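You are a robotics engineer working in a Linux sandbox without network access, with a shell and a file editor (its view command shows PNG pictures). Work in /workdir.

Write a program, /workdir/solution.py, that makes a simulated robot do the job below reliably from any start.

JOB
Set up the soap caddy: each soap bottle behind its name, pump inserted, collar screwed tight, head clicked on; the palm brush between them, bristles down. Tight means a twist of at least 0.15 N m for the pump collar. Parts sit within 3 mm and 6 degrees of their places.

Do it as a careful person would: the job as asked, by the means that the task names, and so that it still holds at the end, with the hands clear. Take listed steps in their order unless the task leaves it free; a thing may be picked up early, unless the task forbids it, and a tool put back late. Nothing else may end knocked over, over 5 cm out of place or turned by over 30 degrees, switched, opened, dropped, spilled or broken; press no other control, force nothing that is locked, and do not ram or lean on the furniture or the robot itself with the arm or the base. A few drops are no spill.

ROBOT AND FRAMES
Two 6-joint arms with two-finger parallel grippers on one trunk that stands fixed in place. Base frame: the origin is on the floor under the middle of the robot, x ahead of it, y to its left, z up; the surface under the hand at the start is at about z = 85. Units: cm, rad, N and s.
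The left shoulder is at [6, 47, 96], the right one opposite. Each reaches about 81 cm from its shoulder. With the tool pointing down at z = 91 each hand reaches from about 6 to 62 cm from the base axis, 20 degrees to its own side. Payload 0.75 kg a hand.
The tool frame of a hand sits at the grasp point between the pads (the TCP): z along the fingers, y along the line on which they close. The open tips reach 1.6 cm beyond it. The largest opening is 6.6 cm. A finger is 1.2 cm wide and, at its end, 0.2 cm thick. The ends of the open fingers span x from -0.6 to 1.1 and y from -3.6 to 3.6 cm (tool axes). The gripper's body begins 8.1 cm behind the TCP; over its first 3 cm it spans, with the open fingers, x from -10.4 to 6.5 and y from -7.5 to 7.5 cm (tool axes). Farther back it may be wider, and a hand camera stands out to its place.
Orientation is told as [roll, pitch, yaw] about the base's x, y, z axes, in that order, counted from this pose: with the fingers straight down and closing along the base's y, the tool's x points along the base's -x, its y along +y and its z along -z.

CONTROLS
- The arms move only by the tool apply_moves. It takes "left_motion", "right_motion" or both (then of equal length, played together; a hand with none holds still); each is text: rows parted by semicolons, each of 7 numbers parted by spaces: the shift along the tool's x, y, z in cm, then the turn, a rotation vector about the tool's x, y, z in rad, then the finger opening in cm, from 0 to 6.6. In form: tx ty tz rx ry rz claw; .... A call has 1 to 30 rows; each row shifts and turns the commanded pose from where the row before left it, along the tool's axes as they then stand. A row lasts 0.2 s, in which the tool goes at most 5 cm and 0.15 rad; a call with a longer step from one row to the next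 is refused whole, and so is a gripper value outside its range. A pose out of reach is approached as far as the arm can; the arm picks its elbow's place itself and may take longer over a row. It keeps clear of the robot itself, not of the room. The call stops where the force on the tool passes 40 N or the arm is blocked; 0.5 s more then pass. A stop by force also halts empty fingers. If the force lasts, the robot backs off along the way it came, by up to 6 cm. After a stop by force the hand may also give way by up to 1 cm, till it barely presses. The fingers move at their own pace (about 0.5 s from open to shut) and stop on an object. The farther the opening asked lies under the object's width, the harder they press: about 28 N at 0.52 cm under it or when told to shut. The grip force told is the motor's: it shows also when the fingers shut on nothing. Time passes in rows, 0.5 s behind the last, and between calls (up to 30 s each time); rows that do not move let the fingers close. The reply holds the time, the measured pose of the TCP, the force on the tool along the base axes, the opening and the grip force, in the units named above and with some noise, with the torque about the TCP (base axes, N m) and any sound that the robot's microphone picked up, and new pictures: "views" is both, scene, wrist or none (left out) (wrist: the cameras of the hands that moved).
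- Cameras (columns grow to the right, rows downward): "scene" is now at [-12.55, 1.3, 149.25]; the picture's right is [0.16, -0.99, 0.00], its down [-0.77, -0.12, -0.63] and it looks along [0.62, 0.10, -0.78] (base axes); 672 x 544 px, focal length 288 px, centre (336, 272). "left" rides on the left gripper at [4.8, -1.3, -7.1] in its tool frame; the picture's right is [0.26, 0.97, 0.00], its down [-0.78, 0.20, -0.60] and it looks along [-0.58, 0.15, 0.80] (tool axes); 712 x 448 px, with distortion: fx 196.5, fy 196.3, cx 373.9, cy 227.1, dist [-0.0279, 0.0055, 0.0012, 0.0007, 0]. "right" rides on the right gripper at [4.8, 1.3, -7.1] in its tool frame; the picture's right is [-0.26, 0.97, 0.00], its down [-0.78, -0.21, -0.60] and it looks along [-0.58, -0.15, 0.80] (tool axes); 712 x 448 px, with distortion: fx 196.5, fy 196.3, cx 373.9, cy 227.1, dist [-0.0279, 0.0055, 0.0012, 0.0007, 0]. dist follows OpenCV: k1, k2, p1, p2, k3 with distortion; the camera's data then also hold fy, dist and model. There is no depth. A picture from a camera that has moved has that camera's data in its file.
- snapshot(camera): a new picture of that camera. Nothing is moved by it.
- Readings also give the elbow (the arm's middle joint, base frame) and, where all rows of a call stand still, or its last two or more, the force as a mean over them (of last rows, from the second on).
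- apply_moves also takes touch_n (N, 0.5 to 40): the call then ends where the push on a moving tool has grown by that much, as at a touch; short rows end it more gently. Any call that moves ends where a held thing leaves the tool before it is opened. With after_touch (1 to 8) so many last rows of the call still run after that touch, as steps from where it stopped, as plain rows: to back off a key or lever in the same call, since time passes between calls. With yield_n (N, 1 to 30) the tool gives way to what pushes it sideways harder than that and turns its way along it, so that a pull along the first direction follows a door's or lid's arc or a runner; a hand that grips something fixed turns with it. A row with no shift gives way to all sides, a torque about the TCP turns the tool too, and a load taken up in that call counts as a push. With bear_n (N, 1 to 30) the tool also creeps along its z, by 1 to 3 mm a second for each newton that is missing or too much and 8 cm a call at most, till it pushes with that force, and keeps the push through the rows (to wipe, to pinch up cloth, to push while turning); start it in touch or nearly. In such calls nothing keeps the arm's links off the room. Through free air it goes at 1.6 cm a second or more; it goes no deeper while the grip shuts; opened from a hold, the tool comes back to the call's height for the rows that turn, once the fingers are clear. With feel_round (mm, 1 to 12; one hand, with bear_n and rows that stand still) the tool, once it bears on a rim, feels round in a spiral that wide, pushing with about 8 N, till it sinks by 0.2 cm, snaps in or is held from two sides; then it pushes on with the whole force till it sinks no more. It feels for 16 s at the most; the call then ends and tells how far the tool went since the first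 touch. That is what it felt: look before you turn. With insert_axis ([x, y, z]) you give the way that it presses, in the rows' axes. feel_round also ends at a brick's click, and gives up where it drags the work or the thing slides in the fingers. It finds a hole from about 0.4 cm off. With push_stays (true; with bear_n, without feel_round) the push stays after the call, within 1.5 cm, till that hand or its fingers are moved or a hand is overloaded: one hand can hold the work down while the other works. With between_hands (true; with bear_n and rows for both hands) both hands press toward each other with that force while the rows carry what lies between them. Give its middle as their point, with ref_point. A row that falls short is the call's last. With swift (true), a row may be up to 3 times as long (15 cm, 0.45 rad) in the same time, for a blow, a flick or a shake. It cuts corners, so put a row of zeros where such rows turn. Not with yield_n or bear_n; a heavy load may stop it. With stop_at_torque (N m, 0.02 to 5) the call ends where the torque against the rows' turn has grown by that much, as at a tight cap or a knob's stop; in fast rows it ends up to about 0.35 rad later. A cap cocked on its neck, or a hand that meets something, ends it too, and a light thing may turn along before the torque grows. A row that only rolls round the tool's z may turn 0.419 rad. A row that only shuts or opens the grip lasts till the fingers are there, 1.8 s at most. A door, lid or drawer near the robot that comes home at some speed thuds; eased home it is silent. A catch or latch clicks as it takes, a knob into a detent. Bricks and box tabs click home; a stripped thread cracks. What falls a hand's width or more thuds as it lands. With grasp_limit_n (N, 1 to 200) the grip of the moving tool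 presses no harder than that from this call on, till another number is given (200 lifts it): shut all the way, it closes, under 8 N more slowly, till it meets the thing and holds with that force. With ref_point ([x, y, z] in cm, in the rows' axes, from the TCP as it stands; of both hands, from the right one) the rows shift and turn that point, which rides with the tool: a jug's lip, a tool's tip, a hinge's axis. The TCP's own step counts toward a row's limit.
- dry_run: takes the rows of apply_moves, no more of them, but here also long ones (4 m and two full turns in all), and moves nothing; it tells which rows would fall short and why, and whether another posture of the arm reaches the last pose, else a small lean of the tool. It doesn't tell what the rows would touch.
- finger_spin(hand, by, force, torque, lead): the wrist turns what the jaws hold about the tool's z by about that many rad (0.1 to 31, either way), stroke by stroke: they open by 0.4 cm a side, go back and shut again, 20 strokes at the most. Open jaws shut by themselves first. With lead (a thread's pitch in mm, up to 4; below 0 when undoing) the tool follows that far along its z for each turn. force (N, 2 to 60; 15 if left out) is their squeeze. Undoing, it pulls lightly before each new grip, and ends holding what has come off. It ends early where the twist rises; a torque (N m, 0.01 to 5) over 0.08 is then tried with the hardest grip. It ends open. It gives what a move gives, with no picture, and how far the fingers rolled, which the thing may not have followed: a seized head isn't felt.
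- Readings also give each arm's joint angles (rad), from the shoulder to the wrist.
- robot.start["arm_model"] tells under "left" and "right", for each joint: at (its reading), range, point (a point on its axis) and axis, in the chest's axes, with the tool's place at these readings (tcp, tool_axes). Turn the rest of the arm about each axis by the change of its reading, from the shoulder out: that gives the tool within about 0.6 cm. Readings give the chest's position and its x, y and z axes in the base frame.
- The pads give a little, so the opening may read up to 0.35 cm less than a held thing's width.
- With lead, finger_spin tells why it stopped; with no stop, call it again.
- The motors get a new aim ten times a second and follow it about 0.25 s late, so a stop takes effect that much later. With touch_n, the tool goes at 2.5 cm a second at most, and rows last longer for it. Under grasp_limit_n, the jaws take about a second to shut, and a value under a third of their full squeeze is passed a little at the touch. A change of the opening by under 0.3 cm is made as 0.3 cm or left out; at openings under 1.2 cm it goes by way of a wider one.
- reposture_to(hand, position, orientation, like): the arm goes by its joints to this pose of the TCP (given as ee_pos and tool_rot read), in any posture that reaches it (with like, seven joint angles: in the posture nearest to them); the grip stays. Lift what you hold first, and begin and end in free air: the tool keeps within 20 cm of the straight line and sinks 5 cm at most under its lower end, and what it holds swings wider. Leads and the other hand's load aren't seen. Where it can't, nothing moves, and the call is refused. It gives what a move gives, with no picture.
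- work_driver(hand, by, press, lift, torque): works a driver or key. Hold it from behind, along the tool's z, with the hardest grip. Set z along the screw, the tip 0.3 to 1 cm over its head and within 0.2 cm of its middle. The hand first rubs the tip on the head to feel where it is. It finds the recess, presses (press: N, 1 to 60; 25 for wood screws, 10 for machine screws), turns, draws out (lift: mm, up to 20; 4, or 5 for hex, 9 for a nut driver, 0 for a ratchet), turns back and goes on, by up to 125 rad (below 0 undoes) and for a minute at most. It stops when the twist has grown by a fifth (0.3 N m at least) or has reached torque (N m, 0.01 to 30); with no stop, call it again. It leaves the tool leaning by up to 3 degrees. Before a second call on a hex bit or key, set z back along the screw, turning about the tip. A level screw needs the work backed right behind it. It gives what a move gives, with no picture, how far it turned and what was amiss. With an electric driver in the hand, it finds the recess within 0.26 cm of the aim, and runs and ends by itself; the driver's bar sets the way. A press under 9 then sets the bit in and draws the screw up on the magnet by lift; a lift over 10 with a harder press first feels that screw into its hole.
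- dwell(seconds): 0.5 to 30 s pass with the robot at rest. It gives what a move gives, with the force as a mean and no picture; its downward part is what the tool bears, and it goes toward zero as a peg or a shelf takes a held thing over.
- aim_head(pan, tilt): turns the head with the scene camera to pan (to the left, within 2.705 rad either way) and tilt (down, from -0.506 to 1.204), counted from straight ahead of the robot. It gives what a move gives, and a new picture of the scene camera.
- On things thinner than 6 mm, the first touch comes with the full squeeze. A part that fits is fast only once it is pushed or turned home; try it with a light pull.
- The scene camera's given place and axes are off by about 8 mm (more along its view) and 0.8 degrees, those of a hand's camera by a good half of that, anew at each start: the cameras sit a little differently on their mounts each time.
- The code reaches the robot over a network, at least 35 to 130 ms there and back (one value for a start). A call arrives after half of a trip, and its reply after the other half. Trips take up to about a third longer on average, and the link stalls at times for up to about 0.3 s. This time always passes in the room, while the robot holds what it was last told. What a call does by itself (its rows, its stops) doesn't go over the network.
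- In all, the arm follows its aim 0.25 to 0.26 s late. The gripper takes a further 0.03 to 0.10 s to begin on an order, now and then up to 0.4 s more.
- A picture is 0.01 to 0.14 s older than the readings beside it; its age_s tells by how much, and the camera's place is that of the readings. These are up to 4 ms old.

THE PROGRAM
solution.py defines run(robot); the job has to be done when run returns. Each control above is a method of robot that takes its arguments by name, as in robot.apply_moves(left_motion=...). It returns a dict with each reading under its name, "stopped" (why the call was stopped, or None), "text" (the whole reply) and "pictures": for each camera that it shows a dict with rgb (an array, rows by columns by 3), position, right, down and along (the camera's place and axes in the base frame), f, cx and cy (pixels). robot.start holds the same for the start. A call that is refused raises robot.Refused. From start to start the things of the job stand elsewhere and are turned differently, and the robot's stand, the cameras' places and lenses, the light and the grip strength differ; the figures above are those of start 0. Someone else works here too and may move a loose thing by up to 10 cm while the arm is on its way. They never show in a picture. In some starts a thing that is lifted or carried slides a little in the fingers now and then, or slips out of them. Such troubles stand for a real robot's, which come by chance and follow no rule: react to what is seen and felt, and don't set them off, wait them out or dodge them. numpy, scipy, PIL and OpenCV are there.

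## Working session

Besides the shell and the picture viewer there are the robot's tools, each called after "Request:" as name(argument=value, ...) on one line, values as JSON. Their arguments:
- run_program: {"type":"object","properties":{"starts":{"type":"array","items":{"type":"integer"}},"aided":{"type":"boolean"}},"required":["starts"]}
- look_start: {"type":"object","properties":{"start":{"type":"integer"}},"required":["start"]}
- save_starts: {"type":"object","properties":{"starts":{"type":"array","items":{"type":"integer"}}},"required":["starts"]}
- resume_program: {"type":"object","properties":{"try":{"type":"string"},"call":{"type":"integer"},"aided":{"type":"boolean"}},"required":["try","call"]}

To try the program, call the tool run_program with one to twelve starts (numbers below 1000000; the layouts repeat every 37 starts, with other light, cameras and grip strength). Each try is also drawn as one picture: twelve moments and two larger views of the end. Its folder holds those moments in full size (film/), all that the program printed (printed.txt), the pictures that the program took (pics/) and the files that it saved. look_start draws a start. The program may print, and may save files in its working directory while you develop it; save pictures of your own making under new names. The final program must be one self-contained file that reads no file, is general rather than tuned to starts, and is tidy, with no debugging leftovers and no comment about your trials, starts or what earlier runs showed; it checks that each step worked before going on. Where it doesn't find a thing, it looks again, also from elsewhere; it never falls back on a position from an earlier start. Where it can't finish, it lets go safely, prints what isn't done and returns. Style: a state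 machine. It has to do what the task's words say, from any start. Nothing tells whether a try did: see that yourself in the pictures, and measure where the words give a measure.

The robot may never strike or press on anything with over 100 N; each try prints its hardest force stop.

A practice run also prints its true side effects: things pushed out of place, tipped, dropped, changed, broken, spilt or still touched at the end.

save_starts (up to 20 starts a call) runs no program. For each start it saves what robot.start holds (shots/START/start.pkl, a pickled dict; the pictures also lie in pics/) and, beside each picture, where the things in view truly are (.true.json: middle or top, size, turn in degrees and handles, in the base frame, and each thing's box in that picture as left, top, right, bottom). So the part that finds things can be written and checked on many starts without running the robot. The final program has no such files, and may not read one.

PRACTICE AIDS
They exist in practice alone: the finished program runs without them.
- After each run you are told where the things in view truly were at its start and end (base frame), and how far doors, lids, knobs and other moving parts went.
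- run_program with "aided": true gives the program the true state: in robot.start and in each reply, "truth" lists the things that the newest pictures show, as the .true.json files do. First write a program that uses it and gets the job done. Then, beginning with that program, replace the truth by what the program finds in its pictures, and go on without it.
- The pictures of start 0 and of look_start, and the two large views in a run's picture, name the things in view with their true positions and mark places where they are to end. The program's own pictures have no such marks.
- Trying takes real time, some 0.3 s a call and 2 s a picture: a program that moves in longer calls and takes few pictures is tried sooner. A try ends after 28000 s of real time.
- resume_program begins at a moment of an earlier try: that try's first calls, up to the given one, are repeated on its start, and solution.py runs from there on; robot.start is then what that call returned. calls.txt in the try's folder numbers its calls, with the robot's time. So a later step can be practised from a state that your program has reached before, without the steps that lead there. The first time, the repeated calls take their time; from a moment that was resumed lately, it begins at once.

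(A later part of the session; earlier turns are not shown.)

```bash
cd /workdir && wc -l src/*.py && cat src/a_geometry.py src/b_arm.py
```

```text
   170 src/a_geometry.py
   250 src/b_arm.py
   335 src/c_things.py
   104 src/d_calib.py
   349 src/e_plan.py
   193 src/f_scene.py
   671 src/g_job.py
  2072 total
from collections import Counter
from contextlib import suppress
from enum import Enum, auto
from functools import cache, partial
from itertools import product
from typing import NamedTuple

import cv2
import numpy as np
from scipy.spatial import cKDTree
from scipy.spatial.transform import Rotation

UP = np.array([0.0, 0.0, 1.0])
TOOL_DOWN = np.diag([-1.0, 1.0, -1.0])
COUNTER = 85.0
NOTHING = np.zeros((0, 3))


# ---------------------------------------------------------------- geometry

def turn(vector):
    """Rotation matrix of a rotation vector."""
    return cv2.Rodrigues(np.array(vector, float))[0]


def turn_vector(matrix):
    return Rotation.from_matrix(matrix).as_rotvec()


def about(axis, angles):
    """Rotation matrices about one of the frame's axes."""
    matrices, a, b = np.zeros(np.shape(angles) + (3, 3)), (axis + 1) % 3, (axis + 2) % 3
    matrices[..., axis, axis] = 1
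    matrices[..., a, a] = matrices[..., b, b] = np.cos(angles)
    matrices[..., b, a], matrices[..., a, b] = np.sin(angles), -np.sin(angles)
    return matrices


def about_y(angles):
    return about(1, angles)


def about_z(angles):
    return about(2, angles)


def inverse(rotations):
    return np.swapaxes(rotations, -1, -2)


def leaning(heading, lean, roll=0.0):
    """Tool axes with the fingers leaning from straight down toward a heading."""
    return about_z(heading) @ about_y(-lean) @ TOOL_DOWN @ about_z(roll)


def unit(vector):
    return vector / (np.linalg.norm(vector, axis=-1, keepdims=True) + 1e-12)


def norm(vector):
    return float(np.linalg.norm(vector))


def ramp(value, zero, one):
    return np.clip((value - zero) / (one - zero), 0, 1)


def cross(a, b):
    a, b = np.asarray(a), np.asarray(b)
    return a[..., [1, 2, 0]] * b[..., [2, 0, 1]] - a[..., [2, 0, 1]] * b[..., [1, 2, 0]]


def sample(image, pixels):
    """Bilinear image values at an array of pixel positions."""
    flat = pixels.reshape(-1, 2).astype(np.float32)
    count = len(flat)
    grid = np.resize(flat, (count // 1024 + 1, 1024, 2))
    values = cv2.remap(image, grid[..., 0], grid[..., 1], cv2.INTER_LINEAR,
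                       borderMode=cv2.BORDER_REPLICATE)
    return values.reshape((-1,) + image.shape[2:])[:count].reshape(pixels.shape[:-1] + image.shape[2:])


def slope_of(image, blur):
    """The gradient of a blurred image, scaled so that it gives the height of a step."""
    soft = cv2.GaussianBlur(image, (0, 0), blur)
    return np.dstack([cv2.Sobel(soft, -1, 1, 0), cv2.Sobel(soft, -1, 0, 1)]) * np.float32(0.31 * np.hypot(blur, 0.9))


def doubled(x, y):
    """A direction with its angle doubled, so that it equals its opposite."""
    return np.stack([x * x - y * y, 2 * x * y], -1)


class View:
    """One picture with its lens and the best known pose of its camera."""

    def __init__(self, picture):
        self.rgb = picture["rgb"]
        self.position = np.array(picture["position"], float)
        axes = np.array([picture["right"], picture["down"], picture["along"]], float).T
        self.axes = Rotation.from_matrix(axes).as_matrix()
        self.focal = np.array([picture["f"], picture.get("fy", picture["f"])], float)
        self.centre = np.array([picture["cx"], picture["cy"]], float) - 0.5
        self.distortion = np.array(picture.get("dist", np.zeros(5)), float)
        self.colour = cv2.GaussianBlur(self.rgb.astype(np.float32), (0, 0), 0.7)
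        self.free = np.zeros(self.rgb.shape[:2], np.float32)
        self.free[4:-4, 4:-4] = 1.0
        self.arm = self.joints = None
        self.channels = {}

    def tint(self, colour):
        """The picture mixed into the one channel in which a colour stands out."""
        return self.kept(colour.mix, lambda: self.colour @ np.float32(colour.mix))

    def likeness(self, colour):
        """How much each pixel looks like a colour, from 0 to 1."""
        def work_out():
            red, green, blue = np.moveaxis(np.log(self.colour + 4), -1, 0)
            like = ramp(self.colour.max(-1), *colour.bright)
            for ratio, (least, most) in ((red - green, colour.red), (blue - green, colour.blue)):
                like *= ramp(np.maximum(least - ratio, ratio - most), 0.1, 0.0)
            return like
        return self.kept(colour, work_out)

    def grain(self, blur):
        """The doubled direction across the edge at each pixel; short where there is no clear edge."""
        def work_out():
            x, y = np.split(slope_of(self.colour, 0.7), 2, -1)
            return cv2.GaussianBlur(doubled(x, y).mean(-2) / ((x * x + y * y).mean(-1, keepdims=True) + 225), (0, 0), blur)
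        return self.kept(blur, work_out)

    def kept(self, key, work_out):
        if key not in self.channels:
            self.channels[key] = work_out()
        return self.channels[key]

    def local(self, points):
        return (np.asarray(points, float) - self.position) @ self.axes

    def pixels(self, local):
        depth = np.maximum(local[..., 2], 0.3)
        x, y = np.clip(local[..., 0] / depth, -3, 3), np.clip(local[..., 1] / depth, -3, 3)
        k1, k2, p1, p2, k3 = self.distortion
        r2 = x * x + y * y
        gain = 1 + r2 * (k1 + r2 * (k2 + r2 * k3))
        u = x * gain + 2 * p1 * x * y + p2 * (r2 + 2 * x * x)
        v = y * gain + p1 * (r2 + 2 * y * y) + 2 * p2 * x * y
        return np.stack([u, v], -1) * self.focal + self.centre

    def project(self, points):
        return self.pixels(self.local(points))

    def sees(self, points):
        return (sample(self.free, self.project(points)) > 0.99) & (self.local(points)[..., 2] > 1)

    def cover(self, points, margin):
        """Mask of the pixels that the points' hull covers, with a margin in pixels."""
        local, mask = self.local(points), np.zeros(self.free.shape, np.uint8)
        if (local[:, 2] > 0.3).any():
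            hull = cv2.convexHull(np.int32(self.pixels(local[local[:, 2] > 0.3]).round()))
            cv2.polylines(cv2.fillConvexPoly(mask, hull, 1), [hull], True, 1, 2 * margin + 1)
        return mask > 0

    def outline(self, points, tangents, outward):
        """Pixels of points on an outline, and its outward normals in the picture."""
        pixels = self.project(points)
        along = self.project(points + 0.02 * tangents) - pixels
        normals = unit(np.c_[along[:, 1], -along[:, 0]])
        side = ((self.project(points + 0.02 * outward) - pixels) * normals).sum(1)
        return pixels, normals * np.where(side < 0, -1.0, 1.0)[:, None]


# ---------------------------------------------------------------- arms

MOVING_JOINTS = [0, 1, 3, 4, 5, 6]
JOINT_PLAY = np.radians([0.32, 0.72, 0.40, 0.14, 0.14, 0.16])
JOINT_STIFFNESS = np.array([50.0, 265.0, 250.0, 40.0, 60.0, 15.0])
OPEN, SHUT = 6.6, 0.3
# Cross sections of a finger: z, least and most x, and its inner and outer face beyond half the opening.
FINGER = np.array([[1.6, -0.35, 0.9, 0.0, 0.3], [-1.5, -1.3, 1.7, 0.2, 1.5], [-4.0, -2.1, 2.3, 0.4, 2.6],
                   [-5.2, -2.5, 3.0, 0.5, 2.9], [-6.0, -2.4, 2.7, 0.55, 2.9], [-8.1, -2.4, 2.5, 0.55, 2.9]])


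class Setback(Exception):
    """A step did not go as planned."""


class Shortfall(Setback):
    """A hand touched nothing, but did not get to where it was sent."""


def finger_corners(section, gap, side):
    z, least, most, inner, outer = section
    return np.array([[x, side * (gap / 2 + y), z] for x in (least, most) for y in (inner, outer)])


class Arm:
    """Kinematics and motion of one arm. Poses are true poses; joints are as the motors read them."""

    def __init__(self, robot, name):
        self.robot, self.name = robot, name
        model = robot.start["arm_model"][name]
        shoulder, elbow, wrist = np.array(model["point"])[[1, 3, 5]]
        self.shoulder = shoulder + robot.start["chest position"]
        self.side, self.sense = np.sign(shoulder[1]), np.sign(model["axis"][0][2])
        self.upper, self.fore, self.hand = norm(elbow - shoulder), norm(wrist - elbow), norm(model["tcp"] - wrist)
        self.bend = np.arctan2(cross(UP, elbow - shoulder) @ model["axis"][1], (elbow - shoulder)[2]) - model["at"][1]
        self.limits = np.array(model["range"])[MOVING_JOINTS]
        point, axes = self.chain(np.array(model["at"])[MOVING_JOINTS])[:2]
        camera = View(robot.start["pictures"][name])
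        self.given_mount = (camera.position - point) @ axes, axes.T @ camera.axes
        # Joint offsets, shift of the arm's foot, shift and turn of the camera on its mount.
        self.errors = np.zeros(15)
        self.opening, self.partner, self.heard, self.mishaps = OPEN, None, "", []
        self.read(robot.start)
        self.forget_command()
        self.view_in(robot.start)

    # Kinematics, for one set of joint angles or for arrays of them

    def chain(self, joints):
        """The TCP's pose and the joints' pivots and axes for exact joint angles."""
        waist, shoulder, elbow, twist, pitch, roll = np.moveaxis(joints, -1, 0)
        base = about_z(self.sense * waist)
        forearm = base @ about_y(shoulder + elbow) @ about_z(self.sense * twist)
        tool = forearm @ about_y(pitch) @ about_z(self.sense * roll)
        elbow_at = self.shoulder + self.upper * (base @ about_y(shoulder + self.bend))[..., 2]
        wrist_at = elbow_at + self.fore * forearm[..., 2]
        pivots = np.broadcast_arrays(self.shoulder, self.shoulder, elbow_at, wrist_at, wrist_at, wrist_at)
        hinges = (self.sense * base[..., 2], base[..., 1], base[..., 1],
                  self.sense * forearm[..., 2], forearm[..., 1], self.sense * tool[..., 2])
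        return wrist_at + self.hand * tool[..., 2], tool, np.stack(pivots, -2), np.stack(hinges, -2)

    def true_chain(self, joints):
        point, axes, pivots, hinges = self.chain(joints + self.errors[:6])
        return point + self.errors[6:9], axes, pivots + self.errors[6:9], hinges

    def pose(self, joints=None):
        return self.true_chain(self.joints if joints is None else joints)[:2]

    def mount(self):
        return self.given_mount[0] + self.errors[9:12], turn(self.errors[12:15]) @ self.given_mount[1]

    def camera_pose(self, joints):
        (point, axes), (offset, rotation) = self.pose(joints), self.mount()
        return point + axes @ offset, axes @ rotation

    def reach(self, wrist):
        """The first three exact joint angles that take the wrist to a point, or as near as it gets."""
        x, y, z = np.moveaxis(wrist - self.shoulder, -1, 0)
        cosine = (x * x + y * y + z * z - self.upper ** 2 - self.fore ** 2) / (2 * self.upper * self.fore)
        fold = np.arccos(np.clip(cosine, -1, 1))
        raised = np.arctan2(np.hypot(x, y), z) - np.arctan2(self.fore * np.sin(fold), self.upper + self.fore * np.cos(fold))
        return self.sense * np.arctan2(y, x), raised - self.bend, fold + self.bend

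    def solve(self, points, axes, seed=np.zeros(6)):
        """Joint paths through rows of poses, with the wrist turning on smoothly from the seed."""
        waist, shoulder, elbow = self.reach(points - self.errors[6:9] - self.hand * axes[..., 2])
        wrist = inverse(about_z(self.sense * waist) @ about_y(shoulder + elbow)) @ axes

        def continued(angles, first, period):
            return np.unwrap(np.concatenate([np.full_like(angles[..., :1], first), angles], -1), period=period)[..., 1:]

        bearing = self.sense * np.arctan2(wrist[..., 1, 2], wrist[..., 0, 2])
        twist = continued(bearing, seed[3], np.pi)
        pitch = np.arccos(np.clip(wrist[..., 2, 2], -1, 1)) * np.cos(twist - bearing)
        roll = self.sense * np.arctan2(wrist[..., 2, 1], -wrist[..., 2, 0]) + twist - bearing
        return np.stack([waist, shoulder, elbow, twist, pitch, continued(roll, seed[5], 2 * np.pi)], -1) - self.errors[:6]

    def postures(self, points, axes, seed=np.zeros(6)):
        """Joints for poses that do not follow one another."""
        return self.solve(points[..., None, :], axes[..., None, :, :], seed)[..., 0, :]

    def strain(self, joints):
        """How awkward postures are: zero at ease, more where motions have failed, infinite where the arm cannot work."""
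        room = np.minimum(joints - self.limits[:, 0], self.limits[:, 1] - joints).min(-1)
        elbow, pitch = joints[..., 2], np.abs(joints[..., 4] + self.errors[4] / 2) - abs(self.errors[4] / 2)
        awkward = ramp(room, 0.4, 0.1) + 3 * ramp(elbow, 1.0, 0.4) ** 2 + 2 * ramp(pitch, 0.5, 0.15) ** 2
        for mishap in self.mishaps:
            awkward = awkward + 1.5 * ramp(np.linalg.norm(joints - mishap, axis=-1), 0.8, 0.2)
        return np.where((room > 0.06) & (elbow > 0.46) & (pitch > 0.2), awkward, np.inf)

    def heading_to(self, point):
        return np.arctan2(point[..., 1] - self.shoulder[1], point[..., 0] - self.shoulder[0])

    def line(self, point, axes, seed=None, step=1.0):
        """Joint path along a straight line to a pose."""
        seed = self.joints if seed is None else seed
        at, at_axes = self.pose(seed)
        rotation = turn_vector(axes @ at_axes.T)
        count = int(max(1, np.ceil(norm(point - at) / step), np.ceil(norm(rotation) / 0.1)))
        shares = np.arange(1, count + 1)[:, None] / count
        path = self.solve(at + shares * (point - at), Rotation.from_rotvec(shares * rotation).as_matrix() @ at_axes, seed)
        if norm(self.pose(path[-1])[0] - point) > 0.5 or np.abs(np.diff(np.vstack([seed, path]), axis=0)).max() > 0.7:
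            raise Setback("the arm cannot follow a straight line here")
        return path

    def sweep(self, start, goal):
        """Joint path that turns all joints evenly to the goal. Through a straight wrist, only its pitch changes."""
        stops, path = [start, goal], []
        if start[4] * goal[4] < 0:
            straight = start + (goal - start) * start[4] / (start[4] - goal[4])
            stops[1:1] = [straight + 0.22 * np.sign(end[4]) * np.eye(6)[4] for end in stops]
        for first, last in zip(stops, stops[1:]):
            points, axes = self.pose(np.linspace(first, last, 7))
            size = max(np.linalg.norm(np.diff(points, axis=0), axis=1).max() / 3.5,
                       np.linalg.norm(turn_vector(axes[1:] @ inverse(axes[:-1])), axis=1).max() / 0.11)
            count = int(max(1, np.ceil(6 * size), np.ceil(np.abs(last - first).max() / 0.15)))
            path.append(np.linspace(first, last, count + 1)[1:])
        return np.vstack(path)

    # Readings

    def read(self, reply):
        self.reply, name = reply, self.name
        self.gap = reply[name + "_finger_gap"]
        self.force = np.array(reply.get(name + "_mean force", reply[name + "_wrist_force"]))
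        self.torque = np.array(reply[name + "_ft_torque"])
        self.joints = np.array(reply[name + "_joint angles"])[MOVING_JOINTS]
        if self.joints[2] > 0.7:
            wrist = reply[name + "_ee_pos"] - self.hand * self.chain(self.joints)[1][:, 2]
            self.joints[:3] = (self.joints[:3] + self.reach(wrist)) / 2

    def note(self, reply):
        """Take in the reply to a motion; it is a setback if that was cut short."""
        self.read(reply)
        self.partner.read(reply)
        self.heard += str(reply.get("heard", ""))
        if reply["stopped"] or "out of reach" in reply["text"]:
            if "left the tool" not in reply["text"]:
                self.mishaps.append(self.goal)
            self.forget_command()
            raise Setback(reply["stopped"]) if reply["stopped"] else Shortfall(f"the {self.name} hand fell short")
        return reply

    def call(self, rows, **options):
        return self.note(self.robot.apply_moves(**{self.name + "_motion": ";".join(rows)}, **options))

    def view_in(self, reply):
        """The hand camera's view in a reply, with the hand's own fingers struck from it."""
        view = View(reply["pictures"][self.name])
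        view.arm, view.joints = self, self.joints
        view.position, view.axes = self.camera_pose(self.joints)
        point, axes = self.pose()
        for side, (near, far) in product((-1, 1), zip(FINGER, FINGER[1:])):
            corners = np.vstack([finger_corners(section, self.gap, side) for section in np.linspace(near, far, 6)])
            view.free[view.cover(point + corners @ axes.T, 4)] = 0
        self.lens = view
        return view

    def look(self):
        return self.view_in(self.call([f"0 0 0 0 0 0 {self.opening:.2f}"], views="wrist"))

    # Motion. The command is the goal, plus the lag that the joints' friction takes up, plus a load.

    def send(self, rows):
        for first in range(0, len(rows), 30):
            self.call(rows[first:first + 30])

    def forget_command(self):
        self.goal, self.lag, self.load, self.run = self.joints, np.zeros(6), np.zeros(6), np.zeros(6)

    def rows(self, aims):
        """Rows that take the command through these joint angles."""
        points, axes = self.chain(np.array(aims))[:2]
        rows = []
        for shift, frame, rotation in zip(np.diff(points, axis=0), axes, turn_vector(inverse(axes[:-1]) @ axes[1:])):
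            count = int(max(1, np.ceil(norm(shift) / 4.8), np.ceil(norm(rotation) / 0.145)))
            for k in range(count):
                values = *(shift @ frame @ turn(rotation * k / count) / count), *rotation / count, self.opening
                rows.append(" ".join(f"{value:.5f}" for value in values))
        return rows

    def anchor(self):
        """Count on from where the arm has got to, so that its sag is made up for."""
        slack = np.clip(self.goal + self.lag - self.joints, -JOINT_PLAY, JOINT_PLAY)
        self.goal, self.lag = self.joints, np.where(np.abs(self.run) > 0.03, self.lag, slack)

    def follow(self, path, rest=0, touching=False, push=0.0):
        """Run along a joint path, bearing down with a push in newtons."""
        if not touching:
            self.anchor()
        aims = [self.goal + self.lag + self.load]
        for joints in path:
            step = np.where(np.abs(joints - self.goal) > 0.0008, joints - self.goal, 0.0)
            self.lag = np.where(step != 0, np.sign(step) * JOINT_PLAY, self.lag)
            self.goal, self.run = self.goal + step, np.where(step * self.run < 0, 0.0, self.run) + step
            point, _, pivots, hinges = self.true_chain(self.goal)
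            self.load = -push * cross(hinges, point - pivots)[:, 2] / 100 / JOINT_STIFFNESS
            aims.append(self.goal + self.lag + self.load)
        self.send(self.rows(aims + aims[-1:] * rest))

    def travel(self, path):
        """Run along a long joint path. A straight wrist is crossed from rest, by the pitch joint alone."""
        path = path[np.r_[np.abs(path[:-1, 4]) > 0.2, True]]
        for stretch in np.split(path, np.flatnonzero(path[1:, 4] * path[:-1, 4] < 0) + 1):
            if stretch[0, 4] * self.joints[4] < 0.02:
                self.follow(np.linspace(self.joints, np.r_[self.joints[:4], stretch[0, 4], self.joints[5]], 5)[1:])
            self.follow(stretch)
        (point, axes), (goal, goal_axes) = self.pose(), self.pose(path[-1])
        if norm(point - goal) > 2.5 or norm(turn_vector(axes @ goal_axes.T)) > 0.2:
            raise Shortfall(f"the {self.name} hand has not arrived")

    def relax(self):
        """Take the command back to where the arm is, so that it presses on nothing."""
        aims = np.linspace(self.goal + self.lag + self.load, self.joints, 3)
        self.forget_command()
        self.send(self.rows(aims))

    def settle(self, point, axes, level=0.1, height=0.2, tries=5):
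        """Creep up on a pose till the readings agree with it."""
        for _ in range(tries):
            at, at_axes = self.pose()
            if norm((at - point)[:2]) < level and abs((at - point)[2]) < height and norm(turn_vector(axes @ at_axes.T)) < 0.02:
                break
            self.follow(self.line(point, axes), rest=1)

    def grip(self, opening):
        self.opening = opening
        self.send([f"0 0 0 0 0 0 {opening:.2f}"] * 3)
```

```bash
cd /workdir && cat src/c_things.py
```

```text
# ---------------------------------------------------------------- things

class Colour(NamedTuple):
    """Log ratios of red and of blue to green, the brightness at which it starts, and a telling channel mix."""
    red: tuple
    blue: tuple
    bright: tuple
    mix: tuple = (0.25, 0.5, 0.25)


WHITE = Colour((-0.1, 0.16), (-0.24, 0.08), (85, 130))
CHROME = Colour((-0.25, 0.3), (-0.4, 0.2), (65, 115))
GREEN = Colour((-1.5, -0.35), (-0.75, -0.25), (30, 50), (-1.5, 1.5, 0.0))
ORANGE = Colour((0.36, 0.8), (-2.0, -0.68), (50, 80), (1.0, 0.0, -1.0))
YELLOW = Colour((0.02, 0.26), (-1.1, -0.62), (60, 90), (0.5, 0.5, -1.0))
WOOD = Colour((0.16, 0.36), (-0.58, -0.28), (55, 90), (1.0, 0.0, -1.0))


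class Shape:
    """A body of revolution (heights and radii) with boxes on it (middle and half size), in its own axes.

    rings: edges on its end faces (height, radius, and whether the face lies inside or outside).
    two_way: it may be darker or brighter than what is behind it. bright_top: only its top stands out."""

    def __init__(self, colour, profile=(), boxes=(), rings=(), two_way=False, bright_top=False):
        self.colour, self.rings, self.two_way, self.bright_top = colour, rings, two_way, bright_top
        self.boxes = np.array(boxes, float).reshape(-1, 2, 3)
        self.profile = np.array([(profile[0][0], 0), *profile, (profile[-1][0], 0)] if profile else []).reshape(-1, 2)
        around = np.linspace(0, 2 * np.pi, 12, endpoint=False)
        self.pieces = [np.vstack([circle(z, r, around) for z, r in np.linspace(a, b, int(norm(b - a) / 1.5) + 2)])
                       for a, b in zip(self.profile, self.profile[1:]) if b[0] > a[0]]
        self.pieces += [box_points(middle, half, 1.5) for middle, half in self.boxes]
        self.skin = np.unique(np.vstack(self.pieces).round(3), axis=0)
        self.height = self.skin[:, 2].max()
        self.radius = np.linalg.norm(self.skin[:, :2], axis=1).max()

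    def distance(self, points):
        """Signed distance of points from the surface."""
        nearest = np.full(len(points), np.inf)
        if len(self.profile):
            flat = np.c_[points[:, 2], np.hypot(points[:, 0], points[:, 1])]
            offsets, edges = flat[:, None] - self.profile[:-1], np.diff(self.profile, axis=0)
            share = np.clip((offsets * edges).sum(-1) / (edges ** 2).sum(-1), 0, 1)
            nearest = np.sqrt(((offsets - share[..., None] * edges) ** 2).sum(-1).min(1))
            nearest[flat[:, 1] < np.interp(flat[:, 0], *self.profile.T, left=-1, right=-1)] *= -1
        for middle, half in self.boxes:
            beyond = np.abs(points - middle) - half
            nearest = np.minimum(nearest, np.linalg.norm(np.maximum(beyond, 0), axis=1) + np.minimum(beyond.max(1), 0))
        return nearest

    def outline(self, eye, step):
        """Points, tangents and outward directions of the edges that show from the eye."""
        rings = [arc(z, r, np.arange(0, 2 * np.pi, step / r), (0, way)) for z, r, way in self.rings
                 if self.bright_top or unit(eye - z * UP)[2] * (z - self.height / 2) > 0.1]
        parts = [box_outline(eye, middle, half, step, self.bright_top) for middle, half in self.boxes]
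        if self.bright_top:
            return join(parts + rings)
        points, tangents, outward = join(parts + list(revolved_outline(self.profile, eye, step)))
        beside, sight = points + 0.12 * outward, unit(eye - points)
        line = beside[:, None] + np.linspace(-1, 1, 41)[:, None] ** 3 * 11 * sight[:, None]
        bare = self.distance(line.reshape(-1, 3)).reshape(line.shape[:2]).min(1) > 0
        return join([(points[bare], tangents[bare], outward[bare])] + rings)


def join(outlines):
    return tuple(np.vstack(column) for column in zip([NOTHING] * 3, *outlines))


def circle(z, radius, angles):
    return np.c_[radius * np.cos(angles), radius * np.sin(angles), np.full(len(angles), z)]


def arc(z, radius, angles, normal):
    return circle(z, radius, angles), circle(0, 1, angles + np.pi / 2), circle(*normal, angles)


def box_points(middle, half, step):
    """Points on the faces of a box."""
    grid = np.stack(np.meshgrid(*[np.linspace(-1, 1, int(2 * size / step) + 2) for size in half]), -1).reshape(-1, 3)
    return middle + grid[np.abs(grid).max(1) > 0.999] * half


def box_outline(eye, middle, half, step, whole_top):
    """The silhouette of a box, and if asked all edges of its top face."""
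    eye, parts = eye - middle, []
    for a in range(3):
        b, c = (a + 1) % 3, (a + 2) % 3
        along = np.arange(-half[a] + step * 0.7, half[a] - step / 2, step)
        for sign_b, sign_c in ((-1, -1), (-1, 1), (1, -1), (1, 1)):
            corner = sign_b * np.eye(3)[b] + sign_c * np.eye(3)[c]
            on_top = whole_top and corner[2] > 0
            if on_top or (sign_b * eye[b] > half[b]) != (sign_c * eye[c] > half[c]):
                parts.append(np.broadcast_arrays(middle + corner * half + along[:, None] * np.eye(3)[a],
                                                 np.eye(3)[a], unit(corner - on_top * UP)))
    return join(parts)


def revolved_outline(profile, eye, step):
    edges = np.diff(profile, axis=0)
    normals = unit(np.c_[-edges[:, 1], edges[:, 0]])
    away, toward = norm(eye[:2]), np.arctan2(eye[1], eye[0])
    for k, ((z, r), edge, (lift, flare)) in enumerate(zip(profile, edges, normals)):
        cosine = (r - lift * (eye[2] - z) / flare) / away if flare > 1e-3 else 2.0
        if abs(cosine) < 1:
            shares = np.arange(step / 2, norm(edge), step)[:, None] / norm(edge)
            for angle in toward + np.array([[-1], [1]]) * np.arccos(cosine):
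                along = circle(*edge, angle)
                yield (circle(z, r, angle) + shares * along, np.repeat(unit(along), len(shares), 0),
                       np.repeat(circle(lift, flare, angle), len(shares), 0))
        if k:
            angles = np.arange(0, 2 * np.pi, step / r)
            sight = eye - circle(z, r, angles)
            below, above = ((circle(*normal, angles) * sight).sum(1) > 0 for normal in normals[k - 1:k + 1])
            yield arc(z, r, angles[below != above], unit(normals[k - 1] + normals[k]))


BOTTLE_PROFILE = [(0.0, 2.5), (0.15, 2.6), (8.3, 2.6), (9.25, 2.45), (10.1, 1.3), (11.48, 1.3), (11.58, 1.2)]
SHAPES = {
    "caddy": Shape(WHITE, boxes=[[(0, 0, 1.55), (10.98, 3.49, 1.39)]], bright_top=True),
    "stand": Shape(WHITE, boxes=[[(0, 0, 0.25), (5.5, 3.0, 0.25)], [(0, 0, 9.1), (5.4, 1.8, 0.3)],
                                 [(5.2, 0, 4.6), (0.2, 1.8, 4.2)], [(-5.2, 0, 4.6), (0.2, 1.8, 4.2)]]),
    "scrubber": Shape(YELLOW, boxes=[[(0, 0, 3.0), (7.9, 2.6, 0.6)], [(0, 0, 5.9), (6.0, 1.1, 2.3)]]),
    "dish bottle": Shape(GREEN, BOTTLE_PROFILE),
    "hand bottle": Shape(ORANGE, BOTTLE_PROFILE),
    "brush": Shape(WOOD, [(0.0, 2.15), (3.0, 2.22), (4.1, 1.2), (4.6, 1.2), (5.9, 1.65), (6.7, 1.6), (7.35, 1.0)]),
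    "collar": Shape(CHROME, [(0.0, 1.7), (1.8, 1.7)], rings=[(1.8, 1.68, 1), (1.8, 0.58, -1)], bright_top=True),
    "fallen collar": Shape(CHROME, [(0.0, 1.7), (1.8, 1.7)], two_way=True,
                           rings=[(1.8, 1.68, 1), (1.8, 0.58, -1), (0.0, 1.68, 1), (0.0, 1.42, -1)]),
    "head": Shape(WHITE, [(0.0, 1.19), (2.0, 1.19), (2.19, 1.0)], [[(2.28, 0, 1.7), (1.3, 0.38, 0.32)]],
                  rings=[(0.0, 0.63, -1)], two_way=True),
    "insert": Shape(WHITE, [(0.0, 0.31), (4.7, 0.31), (5.7, 0.75), (8.5, 0.75), (8.5, 1.25), (8.8, 1.25),
                            (8.8, 0.55), (12.0, 0.55), (12.1, 0.46)], two_way=True),
}


class Thing:
    """A thing's kind and pose (the middle of its foot, and its axes), and the things that it carries."""

    turned = 0.0       # how far it has been screwed on
    fast = False       # screwed tight or clicked on
    set_aside = False  # taken out of the caddy to be worked on

    def __init__(self, kind, foot, axes=np.eye(3), fallen=False):
        self.kind, self.foot, self.axes, self.fallen = kind, np.array(foot, float), axes, fallen
        self.carries = []

    def entry_in(self, table):
        return table.get("fallen " * self.fallen + self.kind, table.get(self.kind))

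    @property
    def shape(self):
        return self.entry_in(SHAPES)

    def at(self, local):
        return self.foot + np.asarray(local, float) @ self.axes.T

    def local(self, points):
        return (points - self.foot) @ self.axes

    def on_axis(self, height):
        return self.at([0, 0, height])

    def middle(self):
        return self.on_axis(self.shape.height / 2)

    def tilt(self):
        return float(np.arccos(np.clip(self.axes[2, 2], -1, 1)))

    def family(self):
        return [self] + [thing for child in self.carries for thing in child.family()]

    def part(self, kind):
        return next((thing for thing in self.family() if thing.kind == kind), None)

    def place(self, foot, axes):
        """Give the thing a new pose; what it carries goes along."""
        for child in self.carries:
            child.place(foot + axes @ self.local(child.foot), axes @ self.axes.T @ child.axes)
        self.foot, self.axes = foot, axes

    def straighten(self, foot):
        self.place(foot, about_z(np.arctan2(self.axes[1, 0], self.axes[0, 0]) * bool(len(self.shape.boxes))))

    def moved(self, shift=(0, 0, 0), rotation=np.eye(3), pivot=None):
        """A bare copy, shifted, and turned about a height on its axis."""
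        centre = self.middle() if pivot is None else self.on_axis(pivot)
        return Thing(self.kind, centre + shift + rotation @ (self.foot - centre), rotation @ self.axes, self.fallen)

    def cover(self, view):
        """Mask of the pixels that the thing takes up in a view."""
        return np.any([view.cover(self.at(piece), 2) for piece in self.shape.pieces], 0)

    def distance(self, points, within):
        """Signed distance of points from the thing, capped at a limit."""
        local, distances = self.local(points), np.zeros(points.shape[:-1]) + within
        near = ((np.hypot(local[..., 0], local[..., 1]) < self.shape.radius + within)
                & (np.abs(local[..., 2] - self.shape.height / 2) < self.shape.height / 2 + within))
        distances[near] = np.minimum(self.shape.distance(local[near]), distances[near])
        return distances

    def outline(self, view, others=(), step=None):
        """The edges that show in a view, less those that other things hide."""
        step = step or max(0.1, min(0.4, self.shape.radius / 8))
        points, tangents, outward = (part @ self.axes.T for part in self.shape.outline(self.local(view.position), step))
        points = points + self.foot
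        sight = view.position - points
        depths = np.minimum(0.2 + np.linspace(0, 5, 56) ** 2, np.linalg.norm(sight, axis=1)[:, None])
        line = (points + 0.1 * outward)[:, None] + depths[..., None] * unit(sight)[:, None]
        # Below its middle, chrome mirrors the counter and does not stand out from it.
        bare = (points[:, 2] > self.middle()[2] - 0.3) | (self.shape.colour is not CHROME)
        for other in others:
            bare &= other.distance(line, 0.2).min(1) > 0.1
        return points[bare], tangents[bare], outward[bare]


# ---------------------------------------------------------------- fitting things to pictures

def find_edges(image, pixels, normals, reach, two_way):
    """Strongest fall (or change) of the image along each normal: the edge pixels and their contrast."""
    steps = np.arange(-reach - 1.5, reach + 1.51, 0.5)
    profile = sample(image, pixels[:, None] + steps[None, :, None] * normals[:, None])
    fall, steps = profile[:, :-4] - profile[:, 4:], steps[2:-2]
    if two_way:
        fall = np.sqrt(np.mean(fall ** 2, -1))
    peaks = fall[:, 1:-1] * (fall[:, 1:-1] >= np.maximum(fall[:, :-2], fall[:, 2:]))
    rows, best = np.arange(len(pixels)), np.argmax(peaks * np.exp(-0.5 * (steps[1:-1] / reach) ** 2), 1)
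    before, peak, after = (fall[rows, best + k] for k in range(3))
    shift = steps[best + 1] + 0.25 * np.clip((before - after) / np.minimum(before - 2 * peak + after, -1e-6), -2, 2)
    return pixels + shift[:, None] * normals, peaks[rows, best]


def in_picture(view, outline):
    """The part of an outline that is in a picture, thinned out to what its pixels resolve."""
    spaced = np.unique((view.project(outline[0]) / 1.5).round() @ [10000, 1], return_index=True)[1]
    return [part[spaced[view.sees(outline[0][spaced])]] for part in outline]


def match_edges(view, shape, outline, reach, contrast=10):
    """Match an outline to edges. Returns its points with their edge pixels and normals, and how many are in view."""
    points, tangents, outward = in_picture(view, outline)
    pixels, normals = view.outline(points, tangents, outward)
    image = view.colour if shape.two_way else view.tint(shape.colour)
    edges, strength = find_edges(image, pixels, normals, reach, shape.two_way)
    good = (strength > contrast) & (sample(view.free, edges) > 0.99)
    return (points[good], edges[good], normals[good]), len(points)


def misfit_of(view, points, edges, normals):
    """How many pixels each point lies outside its edge, and the gradient of that in space."""
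    pixels = view.project(points)
    gradient = [((view.project(points + 0.01 * axis) - pixels) * normals).sum(1) * 100 for axis in np.eye(3)]
    return ((pixels - edges) * normals).sum(1), np.stack(gradient, 1)


def robust_weights(misfit, scale):
    return 1.0 / (1.0 + (misfit / scale) ** 2)


def uncovered(view, things):
    """The usable part of a picture, less what these things take up."""
    free = view.free.copy()
    for thing in things:
        free[thing.cover(view)] = 0
    return free


def search(view, free, trials, extent):
    """Shift trial poses of a thing over a level range. Returns scored poses, best first, that don't overlap."""
    shape, distance = trials[0].shape, norm(trials[0].middle() - view.position)
    pixel = distance / view.focal[0]
    step = max(min(0.4, max(extent) / 15), shape.radius / 12 * min(1, max(extent) / 4), 1.3 * pixel)
    shifts = np.array(list(product(*(step * np.arange(-(size // step), size // step + 1) for size in extent), [0])))
    like, blur, edgewise = view.likeness(shape.colour), max(0.7, 0.5 * step / pixel), trials[0].fallen
    field, body = (view.grain(0.6 * blur) if edgewise else -slope_of(like, blur)) * free[..., None], like * free
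    found = []
    for trial in trials:
        points, _, outward = trial.outline(view)
        core = (points - 0.3 * outward)[::max(1, len(points) // 14)]
        fill = sample(body, view.project(core + shifts[:, None])).mean(1)
        hopeful, fill = shifts[fill > 0.2], fill[fill > 0.2]
        tiles = np.round(hopeful / (distance / (3 if edgewise else 6))) @ [1000, 1, 0]
        for tile in np.unique(tiles):
            group = hopeful[tiles == tile]
            outline = trial.moved(group.mean(0)).outline(view, step=max(2.5 * pixel, shape.radius / 10))
            if len(outline[0]) < 6:
                continue
            pixels = view.project(outline[0] + (group - group.mean(0))[:, None])
            normals = view.outline(*outline)[1]
            falls = (sample(field, pixels) * (doubled(*normals.T) if edgewise else normals)).sum(-1)
            scores = 0.8 * np.clip(falls, -0.5, 0.9).mean(1) + 0.2 * fill[tiles == tile]
            found += [(scores[k], trial, group[k]) for k in np.argsort(-scores)[:25]]
    best = []
    for score, trial, shift in sorted(found, key=lambda entry: -entry[0])[:1500]:
        if len(best) < 6 and all(norm(trial.middle() + shift - other.middle()) > 3.0 for _, other in best):
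            best.append((float(score), trial.moved(shift)))
    return best


def support(thing, views, others):
    """How well the views bear a pose out, from 0 to 1: by its edges, its colour, and how much of it they show."""
    edges, colours = [], []
    for view in views:
        outline = in_picture(view, thing.outline(view, others, 0.15))
        pixels, normals = view.outline(*outline)
        misses = np.linalg.norm(find_edges(view.colour, pixels, normals, 3, True)[0] - pixels, axis=1)
        edges.append((sample(view.grain(0.3), pixels) * doubled(*normals.T)).sum(1) * robust_weights(misses, 1.5))
        colours.append(sample(view.likeness(thing.shape.colour), view.project(outline[0] - 0.3 * outline[2])))
    shown = np.concatenate(edges).size + 1e-6
    enough = np.mean([min(1.0, 4 * len(seen) / len(thing.outline(view, (), 0.15)[0])) for seen, view in zip(edges, views)])
    return np.concatenate(edges).sum() / shown * ramp(np.concatenate(colours).sum() / shown, 0.0, 0.4) * min(1.0, 1.4 * enough)


def fit(thing, views, others, spread, frame=np.eye(3), pivot=None, reaches=(6, 4, 3, 2, 2)):
    """Settle a copy of a thing on the edges in the views. Returns the share of its outline that fits, and the copy.

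    spread: how far it may shift along, and turn about, the frame's axes; it turns about the height pivot."""
    spread = np.r_[spread, 0.3] + 1e-5
    change, share = np.zeros(7), 0.0
    for reach in reaches:
        normal, pull, seen, met = np.diag(spread ** -2.0), change / spread ** 2, 0, 0
        centre = thing.middle() if pivot is None else thing.on_axis(pivot)
        for view in views:
            matches, count = match_edges(view, thing.shape, thing.outline(view, others), reach)
            points, (misfit, gradient) = matches[0], misfit_of(view, *matches)
            misfit = misfit + change[6]
            jacobian = np.c_[gradient @ frame, cross(points - centre, gradient) @ frame, np.ones(len(points))]
            weighted = jacobian.T * robust_weights(misfit, reach / 3) * 0.5
            normal, pull = normal + weighted @ jacobian, pull + weighted @ misfit
            seen, met = seen + count, met + (np.abs(misfit) < 1.3).sum()
        step = -np.linalg.solve(normal, pull)
        thing = thing.moved(frame @ step[:3], turn(frame @ step[3:6]), pivot)
        change, share = change + step, met / max(seen, 25)
    return share, thing
```

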